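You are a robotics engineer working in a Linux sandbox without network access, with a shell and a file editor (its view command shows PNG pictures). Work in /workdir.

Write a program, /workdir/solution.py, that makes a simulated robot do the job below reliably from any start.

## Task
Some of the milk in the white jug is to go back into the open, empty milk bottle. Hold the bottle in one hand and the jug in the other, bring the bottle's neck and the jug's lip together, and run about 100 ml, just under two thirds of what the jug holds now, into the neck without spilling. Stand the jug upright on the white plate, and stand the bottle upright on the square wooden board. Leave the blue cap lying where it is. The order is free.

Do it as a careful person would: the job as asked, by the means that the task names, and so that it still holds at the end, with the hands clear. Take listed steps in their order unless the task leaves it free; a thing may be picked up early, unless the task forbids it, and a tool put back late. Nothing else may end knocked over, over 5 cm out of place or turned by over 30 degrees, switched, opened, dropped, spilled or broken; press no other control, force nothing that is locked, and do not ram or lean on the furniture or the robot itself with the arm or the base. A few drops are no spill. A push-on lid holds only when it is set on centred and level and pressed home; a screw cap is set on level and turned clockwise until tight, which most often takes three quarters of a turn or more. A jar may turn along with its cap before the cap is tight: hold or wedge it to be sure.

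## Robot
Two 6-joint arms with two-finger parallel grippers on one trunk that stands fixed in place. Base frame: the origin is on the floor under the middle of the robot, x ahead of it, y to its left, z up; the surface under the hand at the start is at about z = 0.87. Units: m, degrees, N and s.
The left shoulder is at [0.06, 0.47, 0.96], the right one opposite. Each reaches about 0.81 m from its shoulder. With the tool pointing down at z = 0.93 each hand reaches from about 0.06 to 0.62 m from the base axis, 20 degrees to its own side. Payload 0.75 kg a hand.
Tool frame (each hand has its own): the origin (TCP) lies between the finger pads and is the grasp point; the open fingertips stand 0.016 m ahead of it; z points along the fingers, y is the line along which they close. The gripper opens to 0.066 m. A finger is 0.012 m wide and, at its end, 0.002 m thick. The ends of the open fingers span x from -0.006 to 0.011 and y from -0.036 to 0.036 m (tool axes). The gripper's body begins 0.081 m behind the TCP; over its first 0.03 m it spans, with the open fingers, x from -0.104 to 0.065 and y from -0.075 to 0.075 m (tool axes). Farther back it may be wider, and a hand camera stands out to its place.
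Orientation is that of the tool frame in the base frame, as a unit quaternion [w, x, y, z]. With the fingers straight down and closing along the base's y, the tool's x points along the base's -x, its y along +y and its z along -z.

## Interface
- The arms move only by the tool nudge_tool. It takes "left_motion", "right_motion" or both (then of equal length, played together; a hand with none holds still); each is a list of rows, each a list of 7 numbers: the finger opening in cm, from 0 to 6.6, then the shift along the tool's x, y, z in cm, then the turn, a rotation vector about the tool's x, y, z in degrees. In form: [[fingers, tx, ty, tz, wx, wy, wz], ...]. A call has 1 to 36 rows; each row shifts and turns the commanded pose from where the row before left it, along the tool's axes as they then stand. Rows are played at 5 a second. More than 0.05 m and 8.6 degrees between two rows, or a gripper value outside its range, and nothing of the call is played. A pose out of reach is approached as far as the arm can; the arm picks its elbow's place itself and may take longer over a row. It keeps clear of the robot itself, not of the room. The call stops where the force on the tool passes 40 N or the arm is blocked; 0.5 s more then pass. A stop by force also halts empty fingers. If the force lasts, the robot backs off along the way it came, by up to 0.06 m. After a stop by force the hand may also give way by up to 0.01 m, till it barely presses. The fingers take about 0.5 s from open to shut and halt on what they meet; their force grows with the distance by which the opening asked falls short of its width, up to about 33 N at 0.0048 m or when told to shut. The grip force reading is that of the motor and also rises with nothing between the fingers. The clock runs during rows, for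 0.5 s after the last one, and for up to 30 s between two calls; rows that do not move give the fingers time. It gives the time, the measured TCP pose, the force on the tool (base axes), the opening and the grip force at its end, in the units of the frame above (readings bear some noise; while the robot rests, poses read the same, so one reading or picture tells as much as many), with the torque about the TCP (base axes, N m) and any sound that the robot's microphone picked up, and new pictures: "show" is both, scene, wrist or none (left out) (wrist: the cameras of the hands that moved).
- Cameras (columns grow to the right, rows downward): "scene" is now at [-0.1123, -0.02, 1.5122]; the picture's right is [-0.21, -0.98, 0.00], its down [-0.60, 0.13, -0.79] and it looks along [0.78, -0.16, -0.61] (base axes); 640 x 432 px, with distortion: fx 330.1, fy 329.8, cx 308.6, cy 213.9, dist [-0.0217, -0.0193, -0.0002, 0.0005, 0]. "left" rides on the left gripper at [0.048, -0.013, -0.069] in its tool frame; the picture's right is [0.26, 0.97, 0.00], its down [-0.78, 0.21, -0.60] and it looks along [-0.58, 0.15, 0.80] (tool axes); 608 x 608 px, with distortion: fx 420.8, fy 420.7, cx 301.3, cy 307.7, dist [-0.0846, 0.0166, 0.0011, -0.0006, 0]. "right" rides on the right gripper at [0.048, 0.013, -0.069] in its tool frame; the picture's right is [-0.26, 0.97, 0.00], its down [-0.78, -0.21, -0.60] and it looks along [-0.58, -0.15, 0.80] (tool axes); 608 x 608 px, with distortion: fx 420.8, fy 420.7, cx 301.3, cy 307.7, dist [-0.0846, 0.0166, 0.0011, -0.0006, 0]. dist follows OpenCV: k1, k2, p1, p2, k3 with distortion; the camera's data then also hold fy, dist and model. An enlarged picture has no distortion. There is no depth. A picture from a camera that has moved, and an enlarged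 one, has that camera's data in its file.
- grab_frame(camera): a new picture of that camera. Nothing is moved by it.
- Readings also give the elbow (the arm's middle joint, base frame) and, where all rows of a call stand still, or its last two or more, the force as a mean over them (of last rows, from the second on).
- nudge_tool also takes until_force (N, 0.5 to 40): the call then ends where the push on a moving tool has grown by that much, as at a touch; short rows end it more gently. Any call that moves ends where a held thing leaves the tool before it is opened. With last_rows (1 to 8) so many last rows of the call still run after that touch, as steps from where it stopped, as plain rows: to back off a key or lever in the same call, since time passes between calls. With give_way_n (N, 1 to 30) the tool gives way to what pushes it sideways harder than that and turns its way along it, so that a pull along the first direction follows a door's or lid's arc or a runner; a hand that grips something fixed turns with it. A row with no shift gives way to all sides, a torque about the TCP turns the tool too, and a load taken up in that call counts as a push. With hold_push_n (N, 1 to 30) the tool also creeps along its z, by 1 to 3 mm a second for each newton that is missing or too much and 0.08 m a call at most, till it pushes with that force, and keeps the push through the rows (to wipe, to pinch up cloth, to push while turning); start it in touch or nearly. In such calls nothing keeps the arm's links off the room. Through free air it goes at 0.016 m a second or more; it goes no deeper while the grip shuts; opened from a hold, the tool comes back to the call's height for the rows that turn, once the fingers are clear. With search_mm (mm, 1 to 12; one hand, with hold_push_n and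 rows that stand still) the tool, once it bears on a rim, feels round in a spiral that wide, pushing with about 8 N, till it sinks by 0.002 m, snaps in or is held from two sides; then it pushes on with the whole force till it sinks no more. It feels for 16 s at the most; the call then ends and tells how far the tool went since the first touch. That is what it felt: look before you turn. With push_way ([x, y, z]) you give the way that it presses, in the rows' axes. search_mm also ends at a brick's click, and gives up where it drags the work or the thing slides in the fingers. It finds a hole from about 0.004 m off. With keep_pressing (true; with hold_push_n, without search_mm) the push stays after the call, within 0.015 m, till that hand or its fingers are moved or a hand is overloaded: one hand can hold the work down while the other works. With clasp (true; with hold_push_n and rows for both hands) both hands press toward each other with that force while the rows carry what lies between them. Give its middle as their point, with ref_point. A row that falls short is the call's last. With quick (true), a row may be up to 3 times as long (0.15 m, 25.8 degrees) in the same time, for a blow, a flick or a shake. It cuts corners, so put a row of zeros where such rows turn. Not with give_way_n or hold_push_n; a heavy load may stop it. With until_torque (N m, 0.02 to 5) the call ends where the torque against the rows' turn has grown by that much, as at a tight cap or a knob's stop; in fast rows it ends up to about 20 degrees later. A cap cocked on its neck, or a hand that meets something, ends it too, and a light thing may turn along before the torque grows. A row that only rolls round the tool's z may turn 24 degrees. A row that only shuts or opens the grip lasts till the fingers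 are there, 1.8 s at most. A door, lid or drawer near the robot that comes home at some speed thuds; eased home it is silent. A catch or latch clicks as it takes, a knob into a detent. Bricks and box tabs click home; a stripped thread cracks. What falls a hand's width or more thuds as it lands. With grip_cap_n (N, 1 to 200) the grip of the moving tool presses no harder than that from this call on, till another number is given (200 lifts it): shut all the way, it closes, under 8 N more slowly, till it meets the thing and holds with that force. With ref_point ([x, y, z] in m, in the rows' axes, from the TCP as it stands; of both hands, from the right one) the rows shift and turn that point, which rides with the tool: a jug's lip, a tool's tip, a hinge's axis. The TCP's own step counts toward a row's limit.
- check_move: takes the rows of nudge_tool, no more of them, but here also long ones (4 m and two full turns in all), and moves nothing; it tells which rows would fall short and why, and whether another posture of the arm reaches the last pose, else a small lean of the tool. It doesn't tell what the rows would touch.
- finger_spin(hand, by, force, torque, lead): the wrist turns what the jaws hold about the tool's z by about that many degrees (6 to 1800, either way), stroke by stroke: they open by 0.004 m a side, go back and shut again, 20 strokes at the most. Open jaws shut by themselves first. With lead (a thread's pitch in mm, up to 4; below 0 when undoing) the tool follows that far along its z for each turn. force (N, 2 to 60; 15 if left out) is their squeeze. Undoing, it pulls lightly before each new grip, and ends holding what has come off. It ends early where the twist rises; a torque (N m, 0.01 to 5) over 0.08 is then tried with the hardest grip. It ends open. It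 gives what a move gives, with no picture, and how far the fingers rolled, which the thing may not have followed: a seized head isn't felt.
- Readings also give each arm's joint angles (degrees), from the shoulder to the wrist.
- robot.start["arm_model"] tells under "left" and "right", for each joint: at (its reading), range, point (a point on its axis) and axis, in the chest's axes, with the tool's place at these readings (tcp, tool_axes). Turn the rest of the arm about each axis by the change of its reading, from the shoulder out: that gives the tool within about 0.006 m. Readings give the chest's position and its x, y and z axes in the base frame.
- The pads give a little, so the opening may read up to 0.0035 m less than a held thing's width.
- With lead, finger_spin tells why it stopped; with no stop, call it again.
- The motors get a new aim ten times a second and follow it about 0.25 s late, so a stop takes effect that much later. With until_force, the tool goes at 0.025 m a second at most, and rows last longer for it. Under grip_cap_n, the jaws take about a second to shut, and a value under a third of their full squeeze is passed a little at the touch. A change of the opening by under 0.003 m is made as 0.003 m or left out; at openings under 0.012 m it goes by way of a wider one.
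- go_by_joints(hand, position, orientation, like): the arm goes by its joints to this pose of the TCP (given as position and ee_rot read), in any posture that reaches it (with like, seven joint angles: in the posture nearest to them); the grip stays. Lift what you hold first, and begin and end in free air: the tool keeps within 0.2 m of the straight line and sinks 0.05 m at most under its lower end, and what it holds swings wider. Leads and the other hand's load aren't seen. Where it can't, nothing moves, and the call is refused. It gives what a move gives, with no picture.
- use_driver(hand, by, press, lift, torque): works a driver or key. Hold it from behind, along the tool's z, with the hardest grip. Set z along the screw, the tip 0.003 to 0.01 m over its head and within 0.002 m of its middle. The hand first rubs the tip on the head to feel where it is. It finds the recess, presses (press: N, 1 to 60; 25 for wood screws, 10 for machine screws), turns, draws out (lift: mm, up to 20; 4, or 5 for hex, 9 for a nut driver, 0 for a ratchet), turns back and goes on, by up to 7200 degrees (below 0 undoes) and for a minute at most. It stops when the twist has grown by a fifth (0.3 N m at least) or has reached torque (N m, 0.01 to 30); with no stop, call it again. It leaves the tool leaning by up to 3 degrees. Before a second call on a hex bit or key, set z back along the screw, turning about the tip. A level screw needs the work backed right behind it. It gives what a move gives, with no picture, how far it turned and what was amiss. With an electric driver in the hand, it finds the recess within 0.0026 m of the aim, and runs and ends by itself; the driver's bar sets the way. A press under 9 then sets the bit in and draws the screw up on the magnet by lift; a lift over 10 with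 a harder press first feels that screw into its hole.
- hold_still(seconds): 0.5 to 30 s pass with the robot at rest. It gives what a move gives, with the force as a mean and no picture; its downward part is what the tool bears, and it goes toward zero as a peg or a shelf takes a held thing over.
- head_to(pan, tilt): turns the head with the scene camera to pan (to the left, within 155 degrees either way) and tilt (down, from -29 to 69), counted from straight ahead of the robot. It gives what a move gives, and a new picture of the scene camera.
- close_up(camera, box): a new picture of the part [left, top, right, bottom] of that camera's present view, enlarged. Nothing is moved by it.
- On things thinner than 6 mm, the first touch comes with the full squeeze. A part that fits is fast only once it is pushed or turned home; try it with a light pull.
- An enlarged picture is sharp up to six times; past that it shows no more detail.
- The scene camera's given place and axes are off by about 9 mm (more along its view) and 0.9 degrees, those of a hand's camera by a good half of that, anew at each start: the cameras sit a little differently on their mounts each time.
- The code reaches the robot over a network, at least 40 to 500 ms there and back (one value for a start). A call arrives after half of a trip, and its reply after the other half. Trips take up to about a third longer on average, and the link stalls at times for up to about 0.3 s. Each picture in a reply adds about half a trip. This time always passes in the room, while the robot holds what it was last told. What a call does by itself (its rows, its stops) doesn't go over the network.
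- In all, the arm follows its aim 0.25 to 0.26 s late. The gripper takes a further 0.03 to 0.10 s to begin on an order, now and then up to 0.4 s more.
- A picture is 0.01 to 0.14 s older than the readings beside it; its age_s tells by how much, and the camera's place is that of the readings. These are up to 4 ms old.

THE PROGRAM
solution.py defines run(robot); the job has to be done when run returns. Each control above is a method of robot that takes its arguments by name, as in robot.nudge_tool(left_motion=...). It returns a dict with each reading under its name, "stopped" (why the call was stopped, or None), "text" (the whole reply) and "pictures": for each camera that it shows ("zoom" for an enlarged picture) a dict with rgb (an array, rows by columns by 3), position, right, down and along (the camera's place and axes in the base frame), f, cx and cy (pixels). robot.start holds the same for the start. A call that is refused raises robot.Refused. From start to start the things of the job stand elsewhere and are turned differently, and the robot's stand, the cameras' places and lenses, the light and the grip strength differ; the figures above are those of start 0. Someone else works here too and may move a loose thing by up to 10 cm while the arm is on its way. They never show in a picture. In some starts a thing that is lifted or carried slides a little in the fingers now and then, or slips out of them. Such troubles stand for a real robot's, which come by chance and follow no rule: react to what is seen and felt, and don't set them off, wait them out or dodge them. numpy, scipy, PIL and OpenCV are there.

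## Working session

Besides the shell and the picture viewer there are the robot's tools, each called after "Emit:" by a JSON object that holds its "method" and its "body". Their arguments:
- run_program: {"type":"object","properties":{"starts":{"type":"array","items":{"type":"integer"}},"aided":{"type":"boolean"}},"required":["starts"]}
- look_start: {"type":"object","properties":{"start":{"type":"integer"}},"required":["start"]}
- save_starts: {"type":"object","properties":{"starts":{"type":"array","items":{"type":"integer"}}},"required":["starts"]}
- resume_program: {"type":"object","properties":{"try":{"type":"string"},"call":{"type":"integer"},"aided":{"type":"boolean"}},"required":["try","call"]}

Start 0 reads:
time: 0.0
left_position: [0.3007, 0.4699, 1.1576]
left_ee_rot: [-0.004, -0.001, 1.0, 0.001]
left_wrist_force: [-1.3, -0.3, -0.3]
left_torque: [0.02, -0.04, 0.03]
left_width: 0.0659
left_gripper_force: 0.1
left_joint angles: [0.1, -19.2, 0.0, 90.9, -0.1, 108.9, 0.1]
left_elbow: [0.0169, 0.4701, 1.263]
right_position: [0.3005, -0.4695, 1.1585]
right_ee_rot: [-0.003, 0.002, 1.0, 0.001]
right_wrist_force: [0.3, -0.4, 0.3]
right_torque: [0.02, 0.06, -0.01]
right_width: 0.0659
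right_gripper_force: 0.1
right_joint angles: [0.0, -19.2, 0.0, 90.7, 0.2, 108.8, 0.2]
right_elbow: [0.017, -0.4699, 1.2631]
chest position: [-0.0, 0.0002, 0.9599]
chest axes: [[1.0, 0.0, 0.0], [0.0, 1.0, 0.0], [0.0, 0.0, 1.0]]
head pan, tilt: [-11.9, 37.5]
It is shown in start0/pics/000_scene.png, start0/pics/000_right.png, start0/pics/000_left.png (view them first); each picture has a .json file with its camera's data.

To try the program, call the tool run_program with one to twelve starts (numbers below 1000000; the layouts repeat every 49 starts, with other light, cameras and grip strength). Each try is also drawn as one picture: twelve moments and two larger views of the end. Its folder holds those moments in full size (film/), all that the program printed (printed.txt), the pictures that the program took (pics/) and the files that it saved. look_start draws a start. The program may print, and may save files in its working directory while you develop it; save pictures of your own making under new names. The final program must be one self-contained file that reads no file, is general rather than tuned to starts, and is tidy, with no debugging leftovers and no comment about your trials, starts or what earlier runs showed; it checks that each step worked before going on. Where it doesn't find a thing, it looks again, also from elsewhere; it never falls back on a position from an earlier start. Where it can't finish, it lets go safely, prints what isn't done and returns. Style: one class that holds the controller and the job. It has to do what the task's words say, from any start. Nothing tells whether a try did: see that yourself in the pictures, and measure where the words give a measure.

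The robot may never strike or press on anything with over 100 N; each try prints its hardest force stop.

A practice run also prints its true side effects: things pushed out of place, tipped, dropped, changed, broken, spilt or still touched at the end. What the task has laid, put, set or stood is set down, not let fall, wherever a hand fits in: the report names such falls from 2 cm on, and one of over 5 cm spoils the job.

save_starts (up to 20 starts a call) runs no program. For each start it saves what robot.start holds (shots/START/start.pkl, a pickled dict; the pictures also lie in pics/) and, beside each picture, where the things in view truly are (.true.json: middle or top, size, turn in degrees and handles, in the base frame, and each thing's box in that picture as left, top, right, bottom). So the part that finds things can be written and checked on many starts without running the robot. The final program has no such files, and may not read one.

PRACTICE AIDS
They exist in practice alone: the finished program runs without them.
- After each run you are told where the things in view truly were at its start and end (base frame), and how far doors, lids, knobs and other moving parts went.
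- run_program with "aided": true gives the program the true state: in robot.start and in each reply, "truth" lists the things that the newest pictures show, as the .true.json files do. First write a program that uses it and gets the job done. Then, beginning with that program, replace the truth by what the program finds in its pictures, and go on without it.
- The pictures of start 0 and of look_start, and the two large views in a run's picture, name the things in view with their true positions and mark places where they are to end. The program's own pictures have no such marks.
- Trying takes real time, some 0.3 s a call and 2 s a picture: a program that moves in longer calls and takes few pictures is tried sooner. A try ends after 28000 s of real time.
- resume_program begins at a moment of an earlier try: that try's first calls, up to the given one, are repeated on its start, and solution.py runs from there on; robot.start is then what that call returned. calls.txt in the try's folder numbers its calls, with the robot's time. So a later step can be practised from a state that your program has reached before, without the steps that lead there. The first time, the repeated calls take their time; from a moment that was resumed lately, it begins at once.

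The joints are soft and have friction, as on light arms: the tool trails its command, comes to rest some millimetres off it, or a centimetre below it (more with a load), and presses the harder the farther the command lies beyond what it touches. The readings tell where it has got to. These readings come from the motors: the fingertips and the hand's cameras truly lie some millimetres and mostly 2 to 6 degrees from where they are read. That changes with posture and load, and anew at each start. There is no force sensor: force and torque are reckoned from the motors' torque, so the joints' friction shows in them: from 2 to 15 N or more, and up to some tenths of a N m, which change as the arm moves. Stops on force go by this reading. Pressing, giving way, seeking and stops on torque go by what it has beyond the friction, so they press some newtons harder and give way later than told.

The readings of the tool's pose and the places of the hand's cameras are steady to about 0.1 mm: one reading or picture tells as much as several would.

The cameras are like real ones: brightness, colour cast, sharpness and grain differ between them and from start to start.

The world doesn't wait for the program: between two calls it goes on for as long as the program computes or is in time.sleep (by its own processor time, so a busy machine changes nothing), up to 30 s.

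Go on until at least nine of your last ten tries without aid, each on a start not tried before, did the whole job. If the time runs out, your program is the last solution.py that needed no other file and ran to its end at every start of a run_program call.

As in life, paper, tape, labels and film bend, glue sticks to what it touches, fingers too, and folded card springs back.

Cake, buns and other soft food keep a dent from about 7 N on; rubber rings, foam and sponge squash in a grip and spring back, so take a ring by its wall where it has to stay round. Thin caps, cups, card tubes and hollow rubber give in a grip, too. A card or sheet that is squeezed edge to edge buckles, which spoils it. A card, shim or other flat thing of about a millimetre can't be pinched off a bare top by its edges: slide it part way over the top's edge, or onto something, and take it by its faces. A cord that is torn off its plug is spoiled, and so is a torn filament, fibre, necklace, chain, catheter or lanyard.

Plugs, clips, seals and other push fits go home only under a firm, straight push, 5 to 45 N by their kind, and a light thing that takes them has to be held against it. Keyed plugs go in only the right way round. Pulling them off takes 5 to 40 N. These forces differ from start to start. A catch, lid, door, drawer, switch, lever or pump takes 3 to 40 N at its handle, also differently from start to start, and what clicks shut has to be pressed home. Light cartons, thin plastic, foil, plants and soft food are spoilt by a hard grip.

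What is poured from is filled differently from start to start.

```bash
cd /workdir; ls -laR . | head -50; cat start0/pics/*.json; nproc; python3 -c "import numpy, scipy, cv2, PIL; print(numpy.__version__, scipy.__version__, cv2.__version__, PIL.__version__)"; pip list 2>/dev/null | head -50
```

```text
.:
total 16
drwxr-xr-x  4 agent agent 4096 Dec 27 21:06 .
drwxr-xr-x 22 root  root  4096 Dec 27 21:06 ..
drwxr-xr-x  2 agent agent 4096 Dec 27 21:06 pics
drwxr-xr-x  3 agent agent 4096 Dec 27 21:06 start0

./pics:
total 8
drwxr-xr-x 2 agent agent 4096 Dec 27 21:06 .
drwxr-xr-x 4 agent agent 4096 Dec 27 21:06 ..

./start0:
total 12
drwxr-xr-x 3 agent agent 4096 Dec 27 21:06 .
drwxr-xr-x 4 agent agent 4096 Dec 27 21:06 ..
drwxr-xr-x 2 agent agent 4096 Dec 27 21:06 pics

./start0/pics:
total 1560
drwxr-xr-x 2 agent agent   4096 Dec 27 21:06 .
drwxr-xr-x 3 agent agent   4096 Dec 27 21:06 ..
-rw-r--r-- 1 agent agent    276 Jan  1  1970 000_left.json
-rw-r--r-- 1 agent agent 554089 Jan  1  1970 000_left.png
-rw-r--r-- 1 agent agent    278 Jan  1  1970 000_right.json
-rw-r--r-- 1 agent agent 545156 Jan  1  1970 000_right.png
-rw-r--r-- 1 agent agent    278 Jan  1  1970 000_scene.json
-rw-r--r-- 1 agent agent 469309 Jan  1  1970 000_scene.png
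{"position": [0.2535, 0.4575, 1.2265], "right": [-0.2559, 0.9667, 0.0037], "down": [0.7809, 0.2044, 0.5902], "along": [0.5699, 0.154, -0.8073], "f": 420.8, "cx": 301.3, "cy": 307.7, "fy": 420.7, "dist": [-0.0846, 0.0166, 0.0011, -0.0006, 0], "model": "radial", "age_s": 0.027}{"position": [0.2536, -0.457, 1.2285], "right": [0.2604, 0.9655, 0.0017], "down": [0.7777, -0.2109, 0.5922], "along": [0.5722, -0.1529, -0.8058], "f": 420.8, "cx": 301.3, "cy": 307.7, "fy": 420.7, "dist": [-0.0846, 0.0166, 0.0011, -0.0006, 0], "model": "radial", "age_s": 0.055}{"position": [-0.1123, -0.02, 1.5122], "right": [-0.206, -0.9785, 0.0], "down": [-0.5959, 0.1254, -0.7932], "along": [0.7762, -0.1634, -0.6089], "f": 330.1, "cx": 308.6, "cy": 213.9, "fy": 329.8, "dist": [-0.0217, -0.0193, -0.0002, 0.0005, 0], "model": "radial", "age_s": 0.026}2
2.3.5 1.16.1 4.12.0 12.3.0
```

View /workdir/start0/pics/000_scene.png

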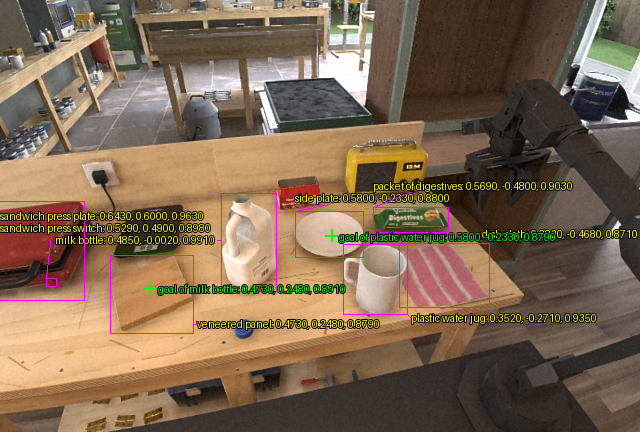

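View /workdir/start0/pics/000_right.png

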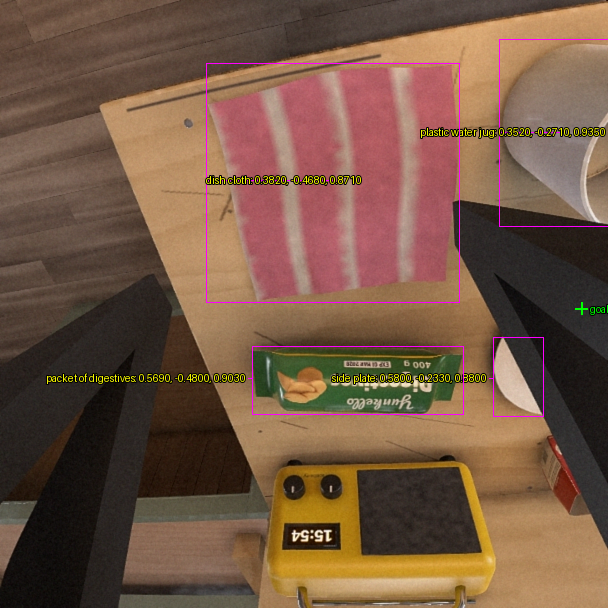

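View /workdir/start0/pics/000_left.png

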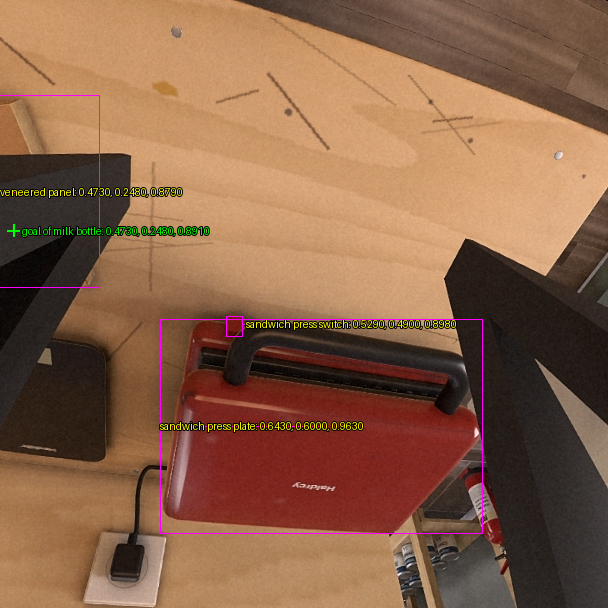

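Emit:
{"method": "save_starts", "body": {"starts": [0,1,2,3,4,5,6,7,8,9,10,11,12,13,14,15,16,17,18,19]}}

```text
shots/0: start.pkl, pics/000_scene.true.json, pics/000_right.true.json, pics/000_left.true.json
shots/1: start.pkl, pics/000_scene.true.json, pics/000_right.true.json, pics/000_left.true.json
shots/2: start.pkl, pics/000_scene.true.json, pics/000_right.true.json, pics/000_left.true.json
shots/3: start.pkl, pics/000_scene.true.json, pics/000_right.true.json, pics/000_left.true.json
shots/4: start.pkl, pics/000_scene.true.json, pics/000_right.true.json, pics/000_left.true.json
shots/5: start.pkl, pics/000_scene.true.json, pics/000_right.true.json, pics/000_left.true.json
shots/6: start.pkl, pics/000_scene.true.json, pics/000_right.true.json, pics/000_left.true.json
shots/7: start.pkl, pics/000_scene.true.json, pics/000_right.true.json, pics/000_left.true.json
shots/8: start.pkl, pics/000_scene.true.json, pics/000_right.true.json, pics/000_left.true.json
shots/9: start.pkl, pics/000_scene.true.json, pics/000_right.true.json, pics/000_left.true.json
shots/10: start.pkl, pics/000_scene.true.json, pics/000_right.true.json, pics/000_left.true.json
shots/11: start.pkl, pics/000_scene.true.json, pics/000_right.true.json, pics/000_left.true.json
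shots/12: start.pkl, pics/000_scene.true.json, pics/000_right.true.json, pics/000_left.true.json
shots/13: start.pkl, pics/000_scene.true.json, pics/000_right.true.json, pics/000_left.true.json
shots/14: start.pkl, pics/000_scene.true.json, pics/000_right.true.json, pics/000_left.true.json
shots/15: start.pkl, pics/000_scene.true.json, pics/000_right.true.json, pics/000_left.true.json
shots/16: start.pkl, pics/000_scene.true.json, pics/000_right.true.json, pics/000_left.true.json
shots/17: start.pkl, pics/000_scene.true.json, pics/000_right.true.json, pics/000_left.true.json
shots/18: start.pkl, pics/000_scene.true.json, pics/000_right.true.json, pics/000_left.true.json
shots/19: start.pkl, pics/000_scene.true.json, pics/000_right.true.json, pics/000_left.true.json
```

```bash
cd /workdir; ls shots/0 shots/0/pics; cat shots/0/pics/000_scene.true.json; python3 -c "
import pickle,pprint
d=pickle.load(open('shots/0/start.pkl','rb'))
for k,v in d.items():
    if k=='pictures':
        for c,p in v.items(): print(c,{a:(b if a!='rgb' else b.shape) for a,b in p.items()})
    else: print(k,':'); pprint.pprint(v,width=200)
"
```

```text
shots/0:
pics
start.pkl

shots/0/pics:
000_left.json
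000_left.png
000_left.true.json
000_right.json
000_right.png
000_right.true.json
000_scene.json
000_scene.png
000_scene.true.json
{"time_s": 0.0, "things": [{"name": "milk bottle", "centre": [0.485, -0.002, 0.991], "size": [0.118, 0.092, 0.243], "yaw": 132.0, "tilt": 0, "foot_top_z": [0.87, 1.113], "handles": [[0.456, 0.03, 1.017]], "box": [221, 193, 276, 291]}, {"name": "plastic water jug", "centre": [0.352, -0.271, 0.935], "size": [0.137, 0.098, 0.13], "yaw": 56.0, "tilt": 0, "foot_top_z": [0.87, 1.0], "handles": [[0.386, -0.22, 0.944]], "box": [343, 244, 407, 314]}, {"name": "side plate", "centre": [0.58, -0.233, 0.88], "size": [0.2, 0.197, 0.02], "yaw": 93.0, "tilt": 0, "foot_top_z": [0.87, 0.89], "box": [295, 211, 363, 257]}, {"name": "veneered panel", "centre": [0.473, 0.248, 0.879], "size": [0.16, 0.16, 0.018], "yaw": -70.0, "tilt": 0, "foot_top_z": [0.87, 0.888], "box": [110, 255, 193, 333]}, {"name": "dish cloth", "centre": [0.382, -0.468, 0.871], "corners": [[0.288, -0.56, 0.871], [0.476, -0.567, 0.871], [0.482, -0.379, 0.871], [0.294, -0.372, 0.871]], "top_z": 0.872, "own_corners": [[0.476, -0.567, 0.871], [0.482, -0.379, 0.871], [0.294, -0.372, 0.871], [0.288, -0.56, 0.871]], "lies_open": 1.0, "box": [399, 243, 489, 307]}, {"name": "sandwich press switch", "centre": [0.529, 0.49, 0.898], "handles": [[0.527, 0.49, 0.891]], "moves": "turns", "axis": [0.0, -1.0, 0.0], "pivot": [0.531, 0.49, 0.898], "now": -7.0, "shut_open": [-7.0, 7.0], "box": [46, 278, 56, 286]}, {"name": "packet of digestives", "centre": [0.569, -0.48, 0.903], "size": [0.215, 0.064, 0.067], "yaw": -100.0, "tilt": 2, "foot_top_z": [0.869, 0.938], "box": [373, 207, 448, 232]}, {"name": "sandwich press plate", "centre": [0.643, 0.6, 0.963], "handles": [[0.483, 0.6, 0.955]], "moves": "turns", "axis":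 [0.0, 1.0, 0.0], "pivot": [0.784, 0.6, 0.941], "now": -0.0, "shut_open": [0.0, 100.0], "box": [-41, 201, 84, 300]}]}stopped :
None
text :
('time: 0.0\n'
 'left_position: [0.3007, 0.4699, 1.1576]\n'
 'left_ee_rot: [-0.004, -0.001, 1.0, 0.001]\n'
 'left_wrist_force: [-1.3, -0.3, -0.3]\n'
 'left_torque: [0.02, -0.04, 0.03]\n'
 'left_width: 0.0659\n'
 'left_gripper_force: 0.1\n'
 'left_joint angles: [0.1, -19.2, 0.0, 90.9, -0.1, 108.9, 0.1]\n'
 'left_elbow: [0.0169, 0.4701, 1.263]\n'
 'right_position: [0.3005, -0.4695, 1.1585]\n'
 'right_ee_rot: [-0.003, 0.002, 1.0, 0.001]\n'
 'right_wrist_force: [0.3, -0.4, 0.3]\n'
 'right_torque: [0.02, 0.06, -0.01]\n'
 'right_width: 0.0659\n'
 'right_gripper_force: 0.1\n'
 'right_joint angles: [0.0, -19.2, 0.0, 90.7, 0.2, 108.8, 0.2]\n'
 'right_elbow: [0.017, -0.4699, 1.2631]\n'
 'chest position: [-0.0, 0.0002, 0.9599]\n'
 'chest axes: [[1.0, 0.0, 0.0], [0.0, 1.0, 0.0], [0.0, 0.0, 1.0]]\n'
 'head pan, tilt: [-11.9, 37.5]')
time :
0.0
left_position :
[0.3007, 0.4699, 1.1576]
left_ee_rot :
[-0.004, -0.001, 1.0, 0.001]
left_wrist_force :
[-1.3, -0.3, -0.3]
left_torque :
[0.02, -0.04, 0.03]
left_width :
0.0659
left_gripper_force :
0.1
left_joint angles :
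[0.1, -19.2, 0.0, 90.9, -0.1, 108.9, 0.1]
left_elbow :
[0.0169, 0.4701, 1.263]
right_position :
[0.3005, -0.4695, 1.1585]
right_ee_rot :
[-0.003, 0.002, 1.0, 0.001]
right_wrist_force :
[0.3, -0.4, 0.3]
right_torque :
[0.02, 0.06, -0.01]
right_width :
0.0659
right_gripper_force :
0.1
right_joint angles :
[0.0, -19.2, 0.0, 90.7, 0.2, 108.8, 0.2]
right_elbow :
[0.017, -0.4699, 1.2631]
chest position :
[-0.0, 0.0002, 0.9599]
chest axes :
[[1.0, 0.0, 0.0], [0.0, 1.0, 0.0], [0.0, 0.0, 1.0]]
head pan, tilt :
[-11.9, 37.5]
scene {'position': array([-0.1123, -0.02  ,  1.5122]), 'right': array([-0.206 , -0.9785,  0.    ]), 'down': array([-0.5959,  0.1254, -0.7932]), 'along': array([ 0.7762, -0.1634, -0.6089]), 'f': 330.1, 'cx': 308.6, 'cy': 213.9, 'fy': 329.8, 'dist': array([-0.0217, -0.0193, -0.0002,  0.0005,  0.    ]), 'model': 'radial', 'age_s': 0.026, 'rgb': (432, 640, 3)}
right {'position': array([ 0.2536, -0.457 ,  1.2285]), 'right': array([0.2604, 0.9655, 0.0017]), 'down': array([ 0.7777, -0.2109,  0.5922]), 'along': array([ 0.5722, -0.1529, -0.8058]), 'f': 420.8, 'cx': 301.3, 'cy': 307.7, 'fy': 420.7, 'dist': array([-0.0846,  0.0166,  0.0011, -0.0006,  0.    ]), 'model': 'radial', 'age_s': 0.055, 'rgb': (608, 608, 3)}
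left {'position': array([0.2535, 0.4575, 1.2265]), 'right': array([-0.2559,  0.9667,  0.0037]), 'down': array([0.7809, 0.2044, 0.5902]), 'along': array([ 0.5699,  0.154 , -0.8073]), 'f': 420.8, 'cx': 301.3, 'cy': 307.7, 'fy': 420.7, 'dist': array([-0.0846,  0.0166,  0.0011, -0.0006,  0.    ]), 'model': 'radial', 'age_s': 0.027, 'rgb': (608, 608, 3)}
arm_model :
{'left': {'at': [0.12, -19.22, 0.0, 90.88, -0.05, 108.87, 0.13],
          'axis': [[0.0, 0.0, -1.0], [0.0021, 1.0, 0.0], [0.0, 0.0, 0.0], [0.0021, 1.0, 0.0], [-0.9492, 0.002, -0.3147], [0.0018, 1.0, 0.0009], [0.0092, -0.0009, 1.0]],
          'point': [[0.06, 0.47, -0.048], [0.06, 0.47, 0.0], [0.06, 0.47, 0.0], [0.0175, 0.4701, 0.3029], [0.2073, 0.4697, 0.3658], [0.3023, 0.4695, 0.3973], [0.3013, 0.4696, 0.2925]],
          'range': [[-175.0, 175.0], [-104.0, 70.0], [0.0, 0.0], [2.0, 178.0], [-175.0, 175.0], [-105.0, 126.0], [-175.0, 175.0]],
          'slides': [False, False, False, False, False, False, False],
          'tcp': [0.3005, 0.4697, 0.1975],
          'tool_axes': [[-1.0, -0.0012, 0.0084], [-0.0012, 1.0, 0.0009], [-0.0084, 0.0009, -1.0]]},
 'right': {'at': [-0.04, -19.24, 0.0, 90.7, 0.16, 108.84, 0.16],
           'axis': [[0.0, 0.0, 1.0], [0.0006, 1.0, 0.0], [0.0, 0.0, 0.0], [0.0006, 1.0, 0.0], [0.9481, -0.0006, 0.318], [-0.0003, 1.0, 0.0026], [-0.0052, 0.0026, -1.0]],
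           'point': [[0.06, -0.47, -0.0481], [0.06, -0.47, 0.0], [0.06, -0.47, 0.0], [0.0174, -0.47, 0.3029], [0.207, -0.4701, 0.3665], [0.3018, -0.4701, 0.3983], [0.3012, -0.4699, 0.2935]],
           'range': [[-175.0, 175.0], [-104.0, 70.0], [0.0, 0.0], [2.0, 178.0], [-175.0, 175.0], [-105.0, 126.0], [-175.0, 175.0]],
           'slides': [False, False, False, False, False, False, False],
           'tcp': [0.3008, -0.4696, 0.1985],
           'tool_axes': [[-1.0, 0.0033, 0.0044], [0.0033, 1.0, 0.0026], [-0.0044, 0.0026, -1.0]]}}
```

Emit:
{"method": "save_starts", "body": {"starts": [20,21,22,23,24,25,26,27,28,29,30,31,32,33,34,35,36,37,38,39]}}

```text
shots/20: start.pkl, pics/000_scene.true.json, pics/000_right.true.json, pics/000_left.true.json
shots/21: start.pkl, pics/000_scene.true.json, pics/000_right.true.json, pics/000_left.true.json
shots/22: start.pkl, pics/000_scene.true.json, pics/000_right.true.json, pics/000_left.true.json
shots/23: start.pkl, pics/000_scene.true.json, pics/000_right.true.json, pics/000_left.true.json
shots/24: start.pkl, pics/000_scene.true.json, pics/000_right.true.json, pics/000_left.true.json
shots/25: start.pkl, pics/000_scene.true.json, pics/000_right.true.json, pics/000_left.true.json
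shots/26: start.pkl, pics/000_scene.true.json, pics/000_right.true.json, pics/000_left.true.json
shots/27: start.pkl, pics/000_scene.true.json, pics/000_right.true.json, pics/000_left.true.json
shots/28: start.pkl, pics/000_scene.true.json, pics/000_right.true.json, pics/000_left.true.json
shots/29: start.pkl, pics/000_scene.true.json, pics/000_right.true.json, pics/000_left.true.json
shots/30: start.pkl, pics/000_scene.true.json, pics/000_right.true.json, pics/000_left.true.json
shots/31: start.pkl, pics/000_scene.true.json, pics/000_right.true.json, pics/000_left.true.json
shots/32: start.pkl, pics/000_scene.true.json, pics/000_right.true.json, pics/000_left.true.json
shots/33: start.pkl, pics/000_scene.true.json, pics/000_right.true.json, pics/000_left.true.json
shots/34: start.pkl, pics/000_scene.true.json, pics/000_right.true.json, pics/000_left.true.json
shots/35: start.pkl, pics/000_scene.true.json, pics/000_right.true.json, pics/000_left.true.json
shots/36: start.pkl, pics/000_scene.true.json, pics/000_right.true.json, pics/000_left.true.json
shots/37: start.pkl, pics/000_scene.true.json, pics/000_right.true.json, pics/000_left.true.json
shots/38: start.pkl, pics/000_scene.true.json, pics/000_right.true.json, pics/000_left.true.json
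shots/39: start.pkl, pics/000_scene.true.json, pics/000_right.true.json, pics/000_left.true.json
```

Emit:
{"method": "save_starts", "body": {"starts": [40,41,42,43,44,45,46,47,48]}}

```text
shots/40: start.pkl, pics/000_scene.true.json, pics/000_right.true.json, pics/000_left.true.json
shots/41: start.pkl, pics/000_scene.true.json, pics/000_right.true.json, pics/000_left.true.json
shots/42: start.pkl, pics/000_scene.true.json, pics/000_right.true.json, pics/000_left.true.json
shots/43: start.pkl, pics/000_scene.true.json, pics/000_right.true.json, pics/000_left.true.json
shots/44: start.pkl, pics/000_scene.true.json, pics/000_right.true.json, pics/000_left.true.json
shots/45: start.pkl, pics/000_scene.true.json, pics/000_right.true.json, pics/000_left.true.json
shots/46: start.pkl, pics/000_scene.true.json, pics/000_right.true.json, pics/000_left.true.json
shots/47: start.pkl, pics/000_scene.true.json, pics/000_right.true.json, pics/000_left.true.json
shots/48: start.pkl, pics/000_scene.true.json, pics/000_right.true.json, pics/000_left.true.json
```

```bash
cd /workdir; mkdir -p dev; python3 -c "
import json,pickle
import numpy as np
from PIL import Image, ImageDraw
for s in range(49):
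    t=json.load(open(f'shots/{s}/pics/000_scene.true.json'))['things']
    d=pickle.load(open(f'shots/{s}/start.pkl','rb'))
    out=f'{s:2d} '
    for n in ['milk bottle','plastic water jug','side plate','veneered panel']:
        x=[a for a in t if a['name']==n]
        if not x: out+=n+' MISSING | '; continue
        x=x[0]
        out+='%s %s y%4d | '%(np.round(x['centre'][:2],2).tolist(),x['size'],x['yaw'])
    print(out, x['foot_top_z'], d['head pan, tilt'])
for k in range(0,49,12):
    im=Image.new('RGB',(640*3,432*4))
    for i,s in enumerate(range(k,min(49,k+12))):
        a=Image.open(f'shots/{s}/pics/000_scene.png'); ImageDraw.Draw(a).text((5,5),str(s),fill='yellow')
        im.paste(a,((i%3)*640,(i//3)*432))
    im.save(f'dev/m{k}.png')
"
```

```text
 0 [0.48, -0.0] [0.118, 0.092, 0.243] y 132 | [0.35, -0.27] [0.137, 0.098, 0.13] y  56 | [0.58, -0.23] [0.2, 0.197, 0.02] y  93 | [0.47, 0.25] [0.16, 0.16, 0.018] y -70 |  [0.87, 0.888] [-11.9, 37.5]
 1 [0.59, 0.1] [0.118, 0.092, 0.243] y 109 | [0.34, -0.13] [0.137, 0.098, 0.13] y-123 | [0.6, -0.12] [0.2, 0.197, 0.02] y 168 | [0.38, 0.33] [0.16, 0.16, 0.018] y-131 |  [0.87, 0.888] [11.3, 34.6]
 2 [0.41, 0.06] [0.118, 0.092, 0.243] y 169 | [0.46, -0.26] [0.137, 0.098, 0.13] y 103 | [0.66, -0.12] [0.2, 0.197, 0.02] y  82 | [0.46, 0.34] [0.16, 0.16, 0.018] y 142 |  [0.87, 0.888] [1.9, 44.9]
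 3 [0.55, 0.1] [0.118, 0.092, 0.243] y -46 | [0.46, -0.26] [0.137, 0.098, 0.13] y  78 | [0.67, -0.12] [0.2, 0.197, 0.02] y  90 | [0.53, 0.29] [0.16, 0.16, 0.018] y 107 |  [0.87, 0.888] [0.8, 41.4]
 4 [0.51, -0.08] [0.118, 0.092, 0.243] y  25 | [0.41, -0.31] [0.137, 0.098, 0.13] y  35 | [0.67, -0.3] [0.2, 0.197, 0.02] y 105 | [0.54, 0.18] [0.16, 0.16, 0.018] y 177 |  [0.87, 0.888] [-4.7, 33.5]
 5 [0.42, 0.02] [0.118, 0.092, 0.243] y -18 | [0.48, -0.16] [0.137, 0.098, 0.13] y-107 | [0.67, -0.2] [0.2, 0.197, 0.02] y  90 | [0.39, 0.22] [0.16, 0.16, 0.018] y-107 |  [0.87, 0.888] [-2.1, 47.7]
 6 [0.33, -0.04] [0.118, 0.092, 0.243] y  64 | [0.34, -0.28] [0.137, 0.098, 0.13] y 175 | [0.61, -0.31] [0.2, 0.197, 0.02] y  90 | [0.37, 0.18] [0.16, 0.16, 0.018] y  62 |  [0.87, 0.888] [0.8, 38.4]
 7 [0.53, -0.09] [0.118, 0.092, 0.243] y 103 | [0.41, -0.29] [0.137, 0.098, 0.13] y  71 | [0.62, -0.3] [0.2, 0.197, 0.02] y  90 | [0.43, 0.12] [0.16, 0.16, 0.018] y -54 |  [0.87, 0.888] [-7.9, 43.8]
 8 [0.49, -0.04] [0.118, 0.092, 0.243] y  85 | [0.37, -0.23] [0.137, 0.098, 0.13] y -99 | [0.67, -0.12] [0.2, 0.197, 0.02] y  90 | [0.46, 0.31] [0.16, 0.16, 0.018] y-131 |  [0.87, 0.888] [8.4, 38.1]
 9 [0.52, -0.15] [0.118, 0.092, 0.243] y-164 | [0.4, -0.33] [0.137, 0.098, 0.13] y 116 | [0.73, -0.3] [0.2, 0.197, 0.02] y  -3 | [0.43, 0.12] [0.16, 0.16, 0.018] y  91 |  [0.87, 0.888] [-8.3, 44.5]
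10 [0.41, 0.08] [0.118, 0.092, 0.243] y-130 | [0.36, -0.21] [0.137, 0.098, 0.13] y 106 | [0.62, -0.1] [0.2, 0.197, 0.02] y  90 | [0.42, 0.32] [0.16, 0.16, 0.018] y 161 |  [0.87, 0.888] [0.9, 48.0]
11 [0.53, -0.07] [0.118, 0.092, 0.243] y -67 | [0.38, -0.18] [0.137, 0.098, 0.13] y  74 | [0.61, -0.28] [0.2, 0.197, 0.02] y  91 | [0.42, 0.19] [0.16, 0.16, 0.018] y -32 |  [0.87, 0.888] [9.7, 43.0]
12 [0.53, -0.12] [0.118, 0.092, 0.243] y-105 | [0.38, -0.4] [0.137, 0.098, 0.13] y  -3 | [0.58, -0.32] [0.2, 0.197, 0.02] y-179 | [0.4, 0.08] [0.16, 0.16, 0.018] y -16 |  [0.87, 0.888] [-20.0, 36.9]
13 [0.52, -0.01] [0.118, 0.092, 0.243] y  24 | [0.33, -0.31] [0.137, 0.098, 0.13] y  50 | [0.6, -0.24] [0.2, 0.197, 0.02] y -89 | [0.41, 0.3] [0.16, 0.16, 0.018] y 177 |  [0.87, 0.888] [3.8, 38.3]
14 [0.46, -0.01] [0.118, 0.092, 0.243] y -21 | [0.37, -0.26] [0.137, 0.098, 0.13] y  -3 | [0.61, -0.19] [0.2, 0.197, 0.02] y  88 | [0.39, 0.22] [0.16, 0.16, 0.018] y-113 |  [0.87, 0.888] [-3.5, 36.3]
15 [0.39, 0.04] [0.118, 0.092, 0.243] y  -8 | [0.43, -0.28] [0.137, 0.098, 0.13] y 106 | [0.62, -0.15] [0.2, 0.197, 0.02] y  90 | [0.36, 0.3] [0.16, 0.16, 0.018] y -84 |  [0.87, 0.888] [5.0, 36.4]
16 [0.45, -0.03] [0.118, 0.092, 0.243] y -15 | [0.4, -0.24] [0.137, 0.098, 0.13] y -42 | [0.68, -0.16] [0.2, 0.197, 0.02] y  -1 | [0.38, 0.24] [0.16, 0.16, 0.018] y -95 |  [0.87, 0.888] [-8.7, 42.9]
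17 [0.44, 0.0] [0.118, 0.092, 0.243] y -95 | [0.43, -0.17] [0.137, 0.098, 0.13] y -98 | [0.61, -0.14] [0.2, 0.197, 0.02] y  90 | [0.42, 0.21] [0.16, 0.16, 0.018] y  98 |  [0.87, 0.888] [-11.5, 44.1]
18 [0.38, 0.05] [0.118, 0.092, 0.243] y -99 | [0.45, -0.3] [0.137, 0.098, 0.13] y 148 | [0.67, -0.17] [0.2, 0.197, 0.02] y  90 | [0.47, 0.23] [0.16, 0.16, 0.018] y  16 |  [0.87, 0.888] [-9.6, 37.2]
19 [0.47, 0.11] [0.118, 0.092, 0.243] y -69 | [0.38, -0.17] [0.137, 0.098, 0.13] y -13 | [0.66, -0.13] [0.2, 0.197, 0.02] y-177 | [0.47, 0.34] [0.16, 0.16, 0.018] y 166 |  [0.87, 0.888] [8.4, 35.9]
20 [0.51, -0.02] [0.118, 0.092, 0.243] y-164 | [0.44, -0.3] [0.137, 0.098, 0.13] y-162 | [0.66, -0.22] [0.2, 0.197, 0.02] y -91 | [0.49, 0.22] [0.16, 0.16, 0.018] y 134 |  [0.87, 0.888] [-11.8, 33.5]
21 [0.33, 0.14] [0.118, 0.092, 0.243] y -18 | [0.41, -0.12] [0.137, 0.098, 0.13] y  85 | [0.6, -0.09] [0.2, 0.197, 0.02] y  82 | [0.39, 0.41] [0.16, 0.16, 0.018] y   0 |  [0.87, 0.888] [8.3, 44.4]
22 [0.38, -0.07] [0.118, 0.092, 0.243] y  -9 | [0.43, -0.27] [0.137, 0.098, 0.13] y -71 | [0.62, -0.19] [0.2, 0.197, 0.02] y  90 | [0.42, 0.27] [0.16, 0.16, 0.018] y -17 |  [0.87, 0.888] [5.7, 37.9]
23 [0.34, -0.04] [0.118, 0.092, 0.243] y  12 | [0.4, -0.29] [0.137, 0.098, 0.13] y 174 | [0.62, -0.2] [0.2, 0.197, 0.02] y  90 | [0.36, 0.21] [0.16, 0.16, 0.018] y 125 |  [0.87, 0.888] [0.8, 42.2]
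24 [0.44, 0.03] [0.118, 0.092, 0.243] y  96 | [0.34, -0.19] [0.137, 0.098, 0.13] y  16 | [0.57, -0.2] [0.2, 0.197, 0.02] y -31 | [0.35, 0.22] [0.16, 0.16, 0.018] y-102 |  [0.87, 0.888] [-1.7, 41.4]
25 [0.43, -0.07] [0.118, 0.092, 0.243] y 151 | [0.35, -0.27] [0.137, 0.098, 0.13] y  -8 | [0.62, -0.21] [0.2, 0.197, 0.02] y -87 | [0.48, 0.15] [0.16, 0.16, 0.018] y  91 |  [0.87, 0.888] [3.1, 49.0]
26 [0.49, 0.08] [0.118, 0.092, 0.243] y -94 | [0.44, -0.21] [0.137, 0.098, 0.13] y 142 | [0.66, -0.1] [0.2, 0.197, 0.02] y   4 | [0.55, 0.26] [0.16, 0.16, 0.018] y 177 |  [0.87, 0.888] [8.7, 38.9]
27 [0.54, -0.06] [0.118, 0.092, 0.243] y-155 | [0.37, -0.21] [0.137, 0.098, 0.13] y  11 | [0.64, -0.28] [0.2, 0.197, 0.02] y -10 | [0.45, 0.14] [0.16, 0.16, 0.018] y -90 |  [0.87, 0.888] [-10.4, 38.7]
28 [0.44, -0.03] [0.118, 0.092, 0.243] y -20 | [0.41, -0.2] [0.137, 0.098, 0.13] y 135 | [0.66, -0.06] [0.2, 0.197, 0.02] y -91 | [0.4, 0.27] [0.16, 0.16, 0.018] y 131 |  [0.87, 0.888] [8.7, 32.9]
29 [0.45, -0.1] [0.118, 0.092, 0.243] y-106 | [0.36, -0.28] [0.137, 0.098, 0.13] y -86 | [0.62, -0.21] [0.2, 0.197, 0.02] y  90 | [0.4, 0.27] [0.16, 0.16, 0.018] y 136 |  [0.87, 0.888] [2.1, 45.5]
30 [0.52, 0.07] [0.118, 0.092, 0.243] y 176 | [0.45, -0.33] [0.137, 0.098, 0.13] y -88 | [0.66, -0.17] [0.2, 0.197, 0.02] y -83 | [0.52, 0.24] [0.16, 0.16, 0.018] y -94 |  [0.87, 0.888] [-14.8, 38.8]
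31 [0.56, 0.15] [0.118, 0.092, 0.243] y-154 | [0.45, -0.17] [0.137, 0.098, 0.13] y  30 | [0.66, -0.05] [0.2, 0.197, 0.02] y  87 | [0.39, 0.46] [0.16, 0.16, 0.018] y  80 |  [0.87, 0.888] [14.1, 41.7]
32 [0.52, 0.04] [0.118, 0.092, 0.243] y 108 | [0.4, -0.26] [0.137, 0.098, 0.13] y -27 | [0.61, -0.2] [0.2, 0.197, 0.02] y -82 | [0.36, 0.23] [0.16, 0.16, 0.018] y 120 |  [0.87, 0.888] [2.6, 42.8]
33 [0.42, -0.04] [0.118, 0.092, 0.243] y  -2 | [0.42, -0.24] [0.137, 0.098, 0.13] y -28 | [0.62, -0.12] [0.2, 0.197, 0.02] y  90 | [0.49, 0.25] [0.16, 0.16, 0.018] y  43 |  [0.87, 0.888] [-6.0, 46.9]
34 [0.49, 0.05] [0.118, 0.092, 0.243] y  47 | [0.38, -0.22] [0.137, 0.098, 0.13] y -60 | [0.62, -0.16] [0.2, 0.197, 0.02] y  95 | [0.4, 0.25] [0.16, 0.16, 0.018] y-136 |  [0.87, 0.888] [-7.4, 35.4]
35 [0.44, 0.07] [0.118, 0.092, 0.243] y -79 | [0.41, -0.2] [0.137, 0.098, 0.13] y -76 | [0.62, -0.08] [0.2, 0.197, 0.02] y  90 | [0.4, 0.33] [0.16, 0.16, 0.018] y  74 |  [0.87, 0.888] [5.2, 43.8]
36 [0.47, 0.03] [0.118, 0.092, 0.243] y  67 | [0.33, -0.19] [0.137, 0.098, 0.13] y  75 | [0.58, -0.16] [0.2, 0.197, 0.02] y  92 | [0.47, 0.26] [0.16, 0.16, 0.018] y-104 |  [0.87, 0.888] [-6.2, 40.9]
37 [0.43, 0.03] [0.118, 0.092, 0.243] y 168 | [0.46, -0.13] [0.137, 0.098, 0.13] y 114 | [0.66, -0.07] [0.2, 0.197, 0.02] y  90 | [0.47, 0.29] [0.16, 0.16, 0.018] y   2 |  [0.87, 0.888] [6.7, 47.7]
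38 [0.47, 0.2] [0.118, 0.092, 0.243] y -20 | [0.42, -0.14] [0.137, 0.098, 0.13] y 122 | [0.64, -0.17] [0.2, 0.197, 0.02] y -82 | [0.41, 0.44] [0.16, 0.16, 0.018] y  65 |  [0.87, 0.888] [10.5, 45.7]
39 [0.54, 0.08] [0.118, 0.092, 0.243] y  43 | [0.45, -0.24] [0.137, 0.098, 0.13] y-157 | [0.66, -0.14] [0.2, 0.197, 0.02] y  98 | [0.44, 0.31] [0.16, 0.16, 0.018] y 139 |  [0.87, 0.888] [-0.2, 39.9]
40 [0.4, 0.12] [0.118, 0.092, 0.243] y -18 | [0.42, -0.18] [0.137, 0.098, 0.13] y 148 | [0.64, -0.12] [0.2, 0.197, 0.02] y  18 | [0.41, 0.35] [0.16, 0.16, 0.018] y-117 |  [0.87, 0.888] [1.4, 46.6]
41 [0.5, -0.08] [0.118, 0.092, 0.243] y  33 | [0.4, -0.29] [0.137, 0.098, 0.13] y  45 | [0.64, -0.28] [0.2, 0.197, 0.02] y 169 | [0.38, 0.13] [0.16, 0.16, 0.018] y  39 |  [0.87, 0.888] [-6.7, 43.5]
42 [0.54, -0.01] [0.118, 0.092, 0.243] y 125 | [0.38, -0.24] [0.137, 0.098, 0.13] y 126 | [0.61, -0.25] [0.2, 0.197, 0.02] y  82 | [0.41, 0.18] [0.16, 0.16, 0.018] y -19 |  [0.87, 0.888] [-10.3, 42.5]
43 [0.49, -0.01] [0.118, 0.092, 0.243] y 102 | [0.4, -0.19] [0.137, 0.098, 0.13] y  66 | [0.63, -0.22] [0.2, 0.197, 0.02] y  90 | [0.46, 0.19] [0.16, 0.16, 0.018] y  96 |  [0.87, 0.888] [-2.9, 45.5]
44 [0.5, -0.0] [0.118, 0.092, 0.243] y  89 | [0.43, -0.29] [0.137, 0.098, 0.13] y  43 | [0.7, -0.11] [0.2, 0.197, 0.02] y  92 | [0.55, 0.22] [0.16, 0.16, 0.018] y 178 |  [0.87, 0.888] [-6.2, 31.4]
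45 [0.52, 0.15] [0.118, 0.092, 0.243] y-167 | [0.44, -0.15] [0.137, 0.098, 0.13] y -54 | [0.69, -0.09] [0.2, 0.197, 0.02] y  85 | [0.53, 0.37] [0.16, 0.16, 0.018] y  86 |  [0.87, 0.888] [11.3, 40.5]
46 [0.52, 0.02] [0.118, 0.092, 0.243] y 159 | [0.37, -0.25] [0.137, 0.098, 0.13] y -85 | [0.62, -0.22] [0.2, 0.197, 0.02] y  90 | [0.46, 0.29] [0.16, 0.16, 0.018] y -43 |  [0.87, 0.888] [-3.3, 44.2]
47 [0.5, 0.18] [0.118, 0.092, 0.243] y-152 | [0.43, 0.0] [0.137, 0.098, 0.13] y 119 | [0.62, -0.02] [0.2, 0.197, 0.02] y  90 | [0.41, 0.38] [0.16, 0.16, 0.018] y-121 |  [0.87, 0.888] [8.6, 35.7]
48 [0.59, 0.08] [0.118, 0.092, 0.243] y-109 | [0.47, -0.25] [0.137, 0.098, 0.13] y  11 | [0.72, -0.18] [0.2, 0.197, 0.02] y  95 | [0.46, 0.3] [0.16, 0.16, 0.018] y 101 |  [0.87, 0.888] [10.4, 40.6]
```

View /workdir/dev/m0.png

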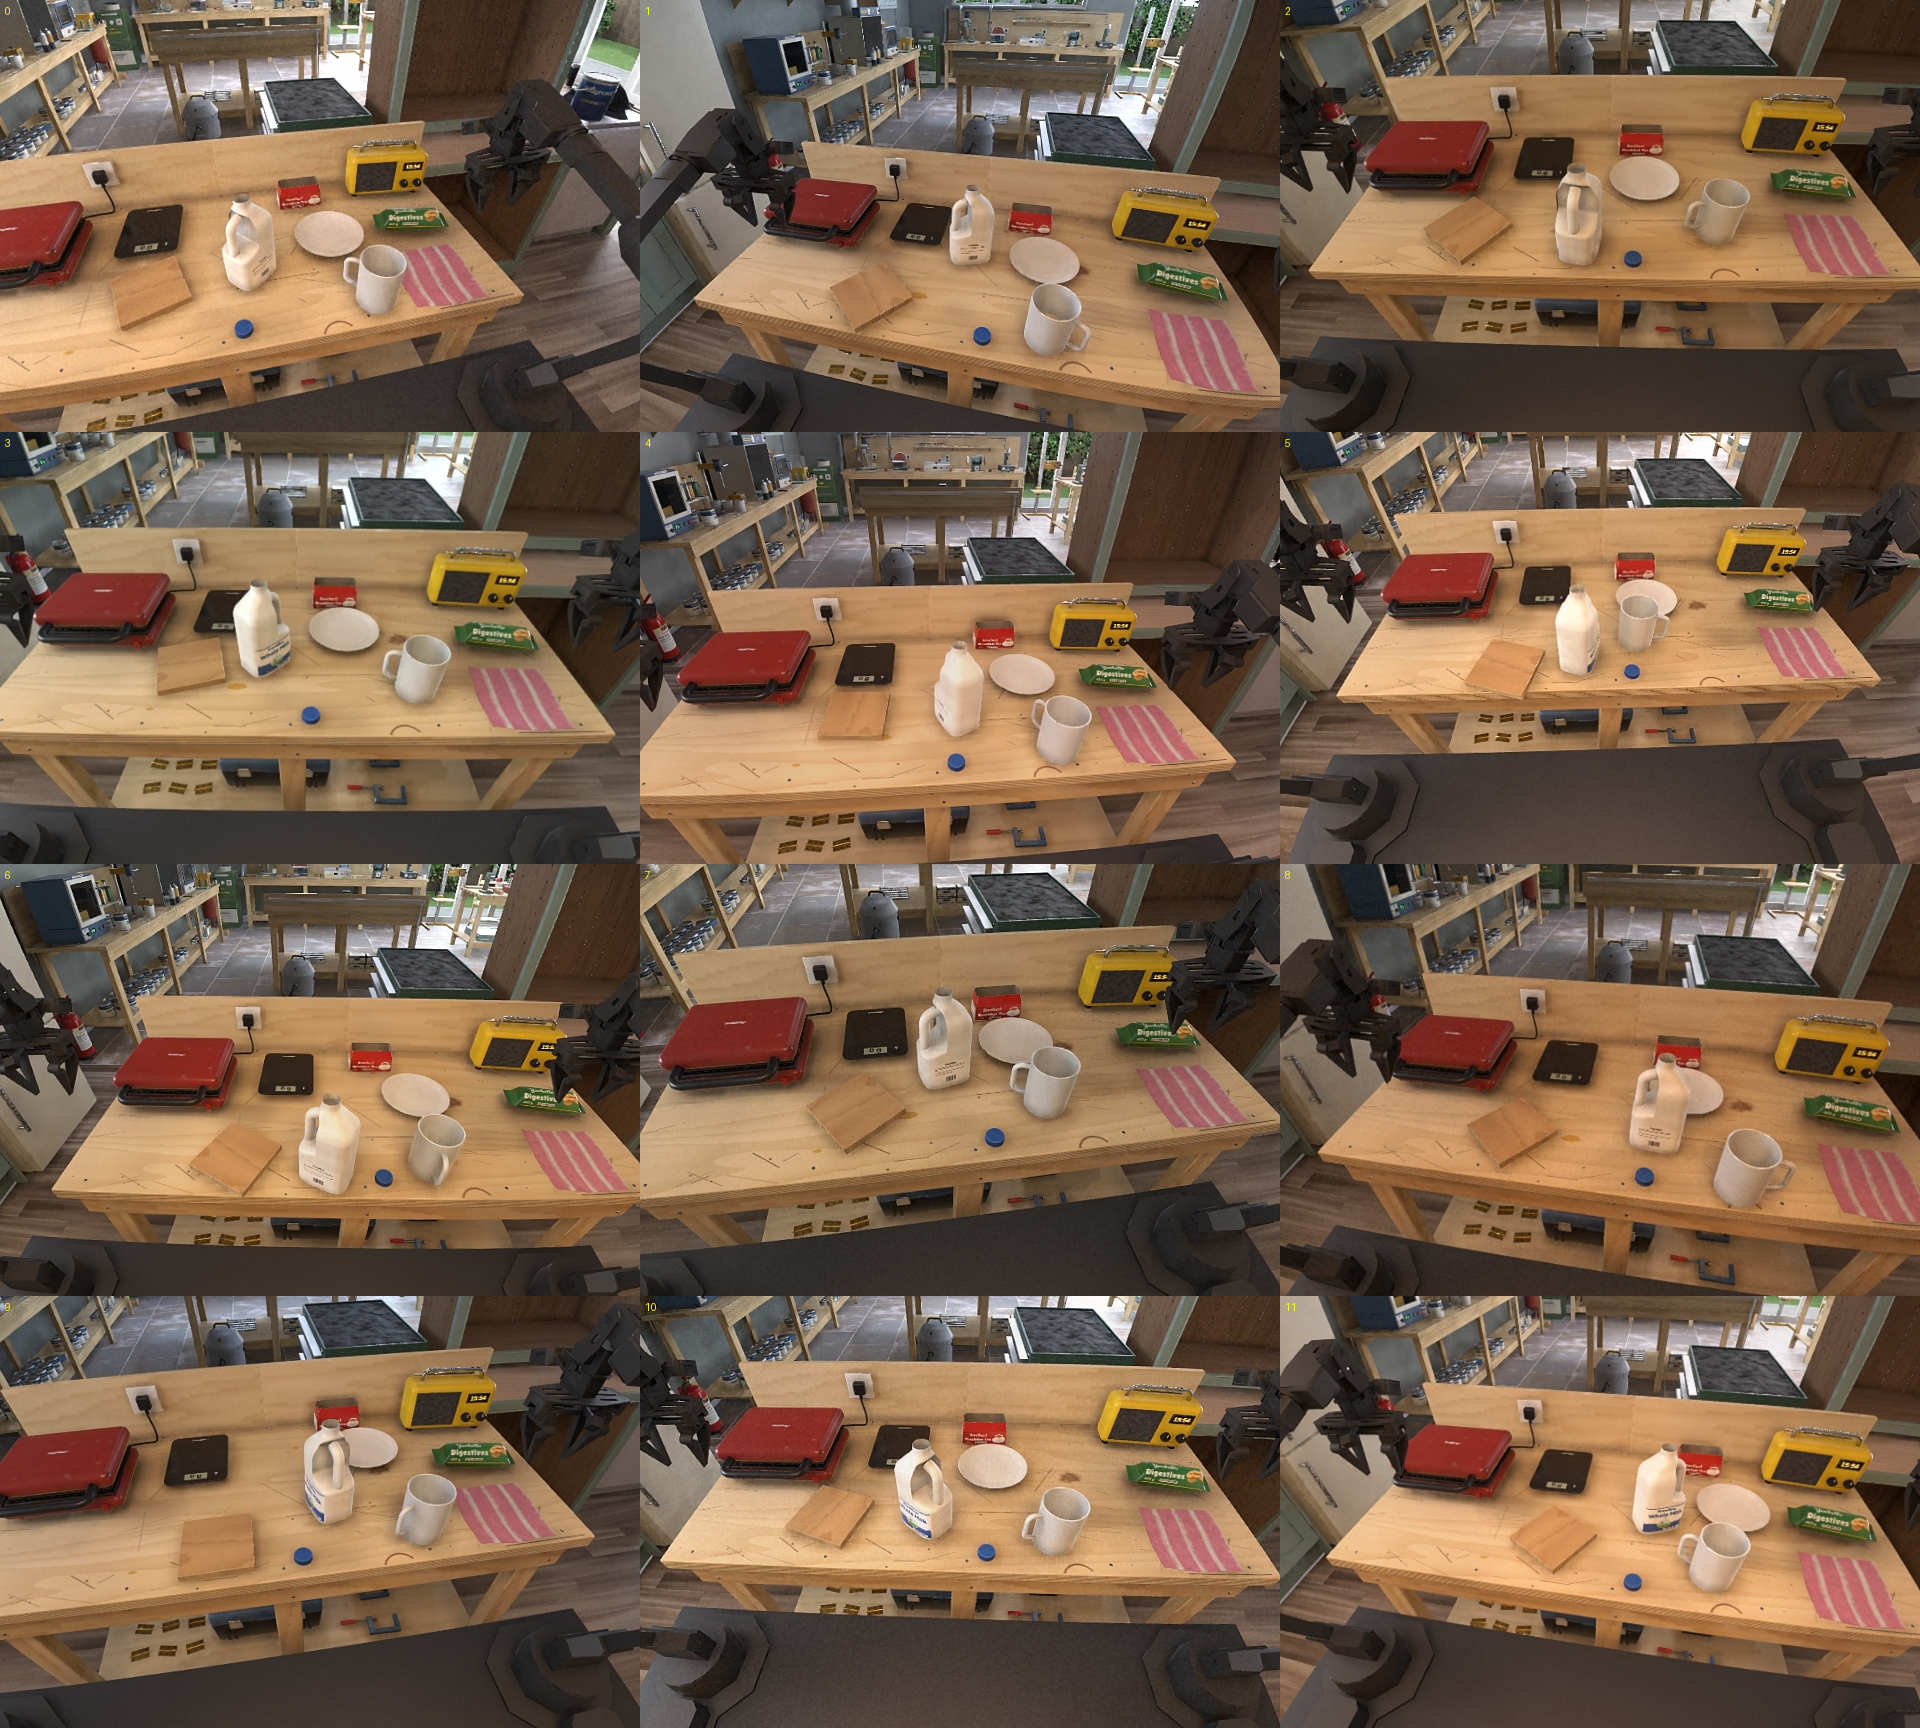

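```bash
cd /workdir; cat > solution.py <<'EOF'
import numpy as np, pickle, json
from scipy.spatial.transform import Rotation as Rot

def quat2R(q): return Rot.from_quat([q[1],q[2],q[3],q[0]]).as_matrix()
def rows_to(p0,R0,p1,R1,f=6.6,step=0.03,ang=7):
    rv=Rot.from_matrix(R0.T@R1).as_rotvec()
    n=int(max(1,np.ceil(np.linalg.norm(p1-p0)/step),np.ceil(np.degrees(np.linalg.norm(rv))/ang)))
    rows=[];R=R0
    for i in range(n):
        d=R.T@(p1-p0)/n
        rows.append([f,*(d*100),*np.degrees(rv/n)])
        R=R@Rot.from_rotvec(rv/n).as_matrix()
    return [[float(x) for x in r] for r in rows]

def run(robot):
    s=robot.start
    T={t['name']:t for t in s['truth']}
    print(json.dumps(s['truth']))
    for n in ['milk bottle','plastic water jug','side plate','veneered panel']:
        b=T[n]['box']; cx,cy=(b[0]+b[2])/2,(b[1]+b[3])/2
        r=robot.close_up(camera='scene',box=[cx-80,cy-54,cx+80,cy+54])
        print(r['text']); print({k:(v if k!='rgb' else v.shape) for k,v in r['pictures']['zoom'].items()})
    p=np.array(s['right_position']);R=quat2R(s['right_ee_rot'])
    j=np.array(T['plastic water jug']['centre'])
    p1=np.array([j[0]-0.06,j[1]-0.0,1.10])
    r=robot.nudge_tool(right_motion=rows_to(p,R,p1,R),show='both')
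    print(p1); print(r['text']); print(r.keys())
    for i in range(3):
        r=robot.nudge_tool(right_motion=[[6.6,0,0,0,0,0,0]]*2,show='none'); print(r['right_position'],r['right_ee_rot'],r['time'])
    for i in range(6):
        r=robot.nudge_tool(right_motion=[[6.6,0,0.2,0,0,0,0]],show='none'); print(r['right_position'],r['right_ee_rot'],r['time'])
    for i in range(6):
        r=robot.nudge_tool(right_motion=[[6.6,0,-0.2,0,0,0,0]],show='none'); print(r['right_position'],r['right_ee_rot'],r['time'])
    for i in range(6):
        r=robot.nudge_tool(right_motion=[[6.6,0,0,-0.2,0,0,0]],show='none'); print(r['right_position'],r['right_ee_rot'],r['time'])
    for i in range(6):
        r=robot.nudge_tool(right_motion=[[6.6,0,0,0.2,0,0,0]],show='none'); print(r['right_position'],r['right_ee_rot'],r['time'])
    r=robot.check_move(right_motion=[[6.6,0,0,10,0,0,0],[6.6,-60,0,0,0,0,0]]); print(r)
    r=robot.nudge_tool(right_motion=[[0,0,0,0,0,0,0]]*3,show='wrist'); print(r['text'])
    r=robot.nudge_tool(right_motion=[[6.6,0,0,0,0,0,0]]*3,show='none')
    p=np.array(s['left_position']);R=quat2R(s['left_ee_rot'])
    j=np.array(T['milk bottle']['centre'])
    p1=np.array([j[0]-0.12,j[1]+0.06,1.19])
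    r=robot.nudge_tool(left_motion=rows_to(p,R,p1,R),show='both')
    print(p1); print(r['text'])
EOF
```

```text
(no output)
```

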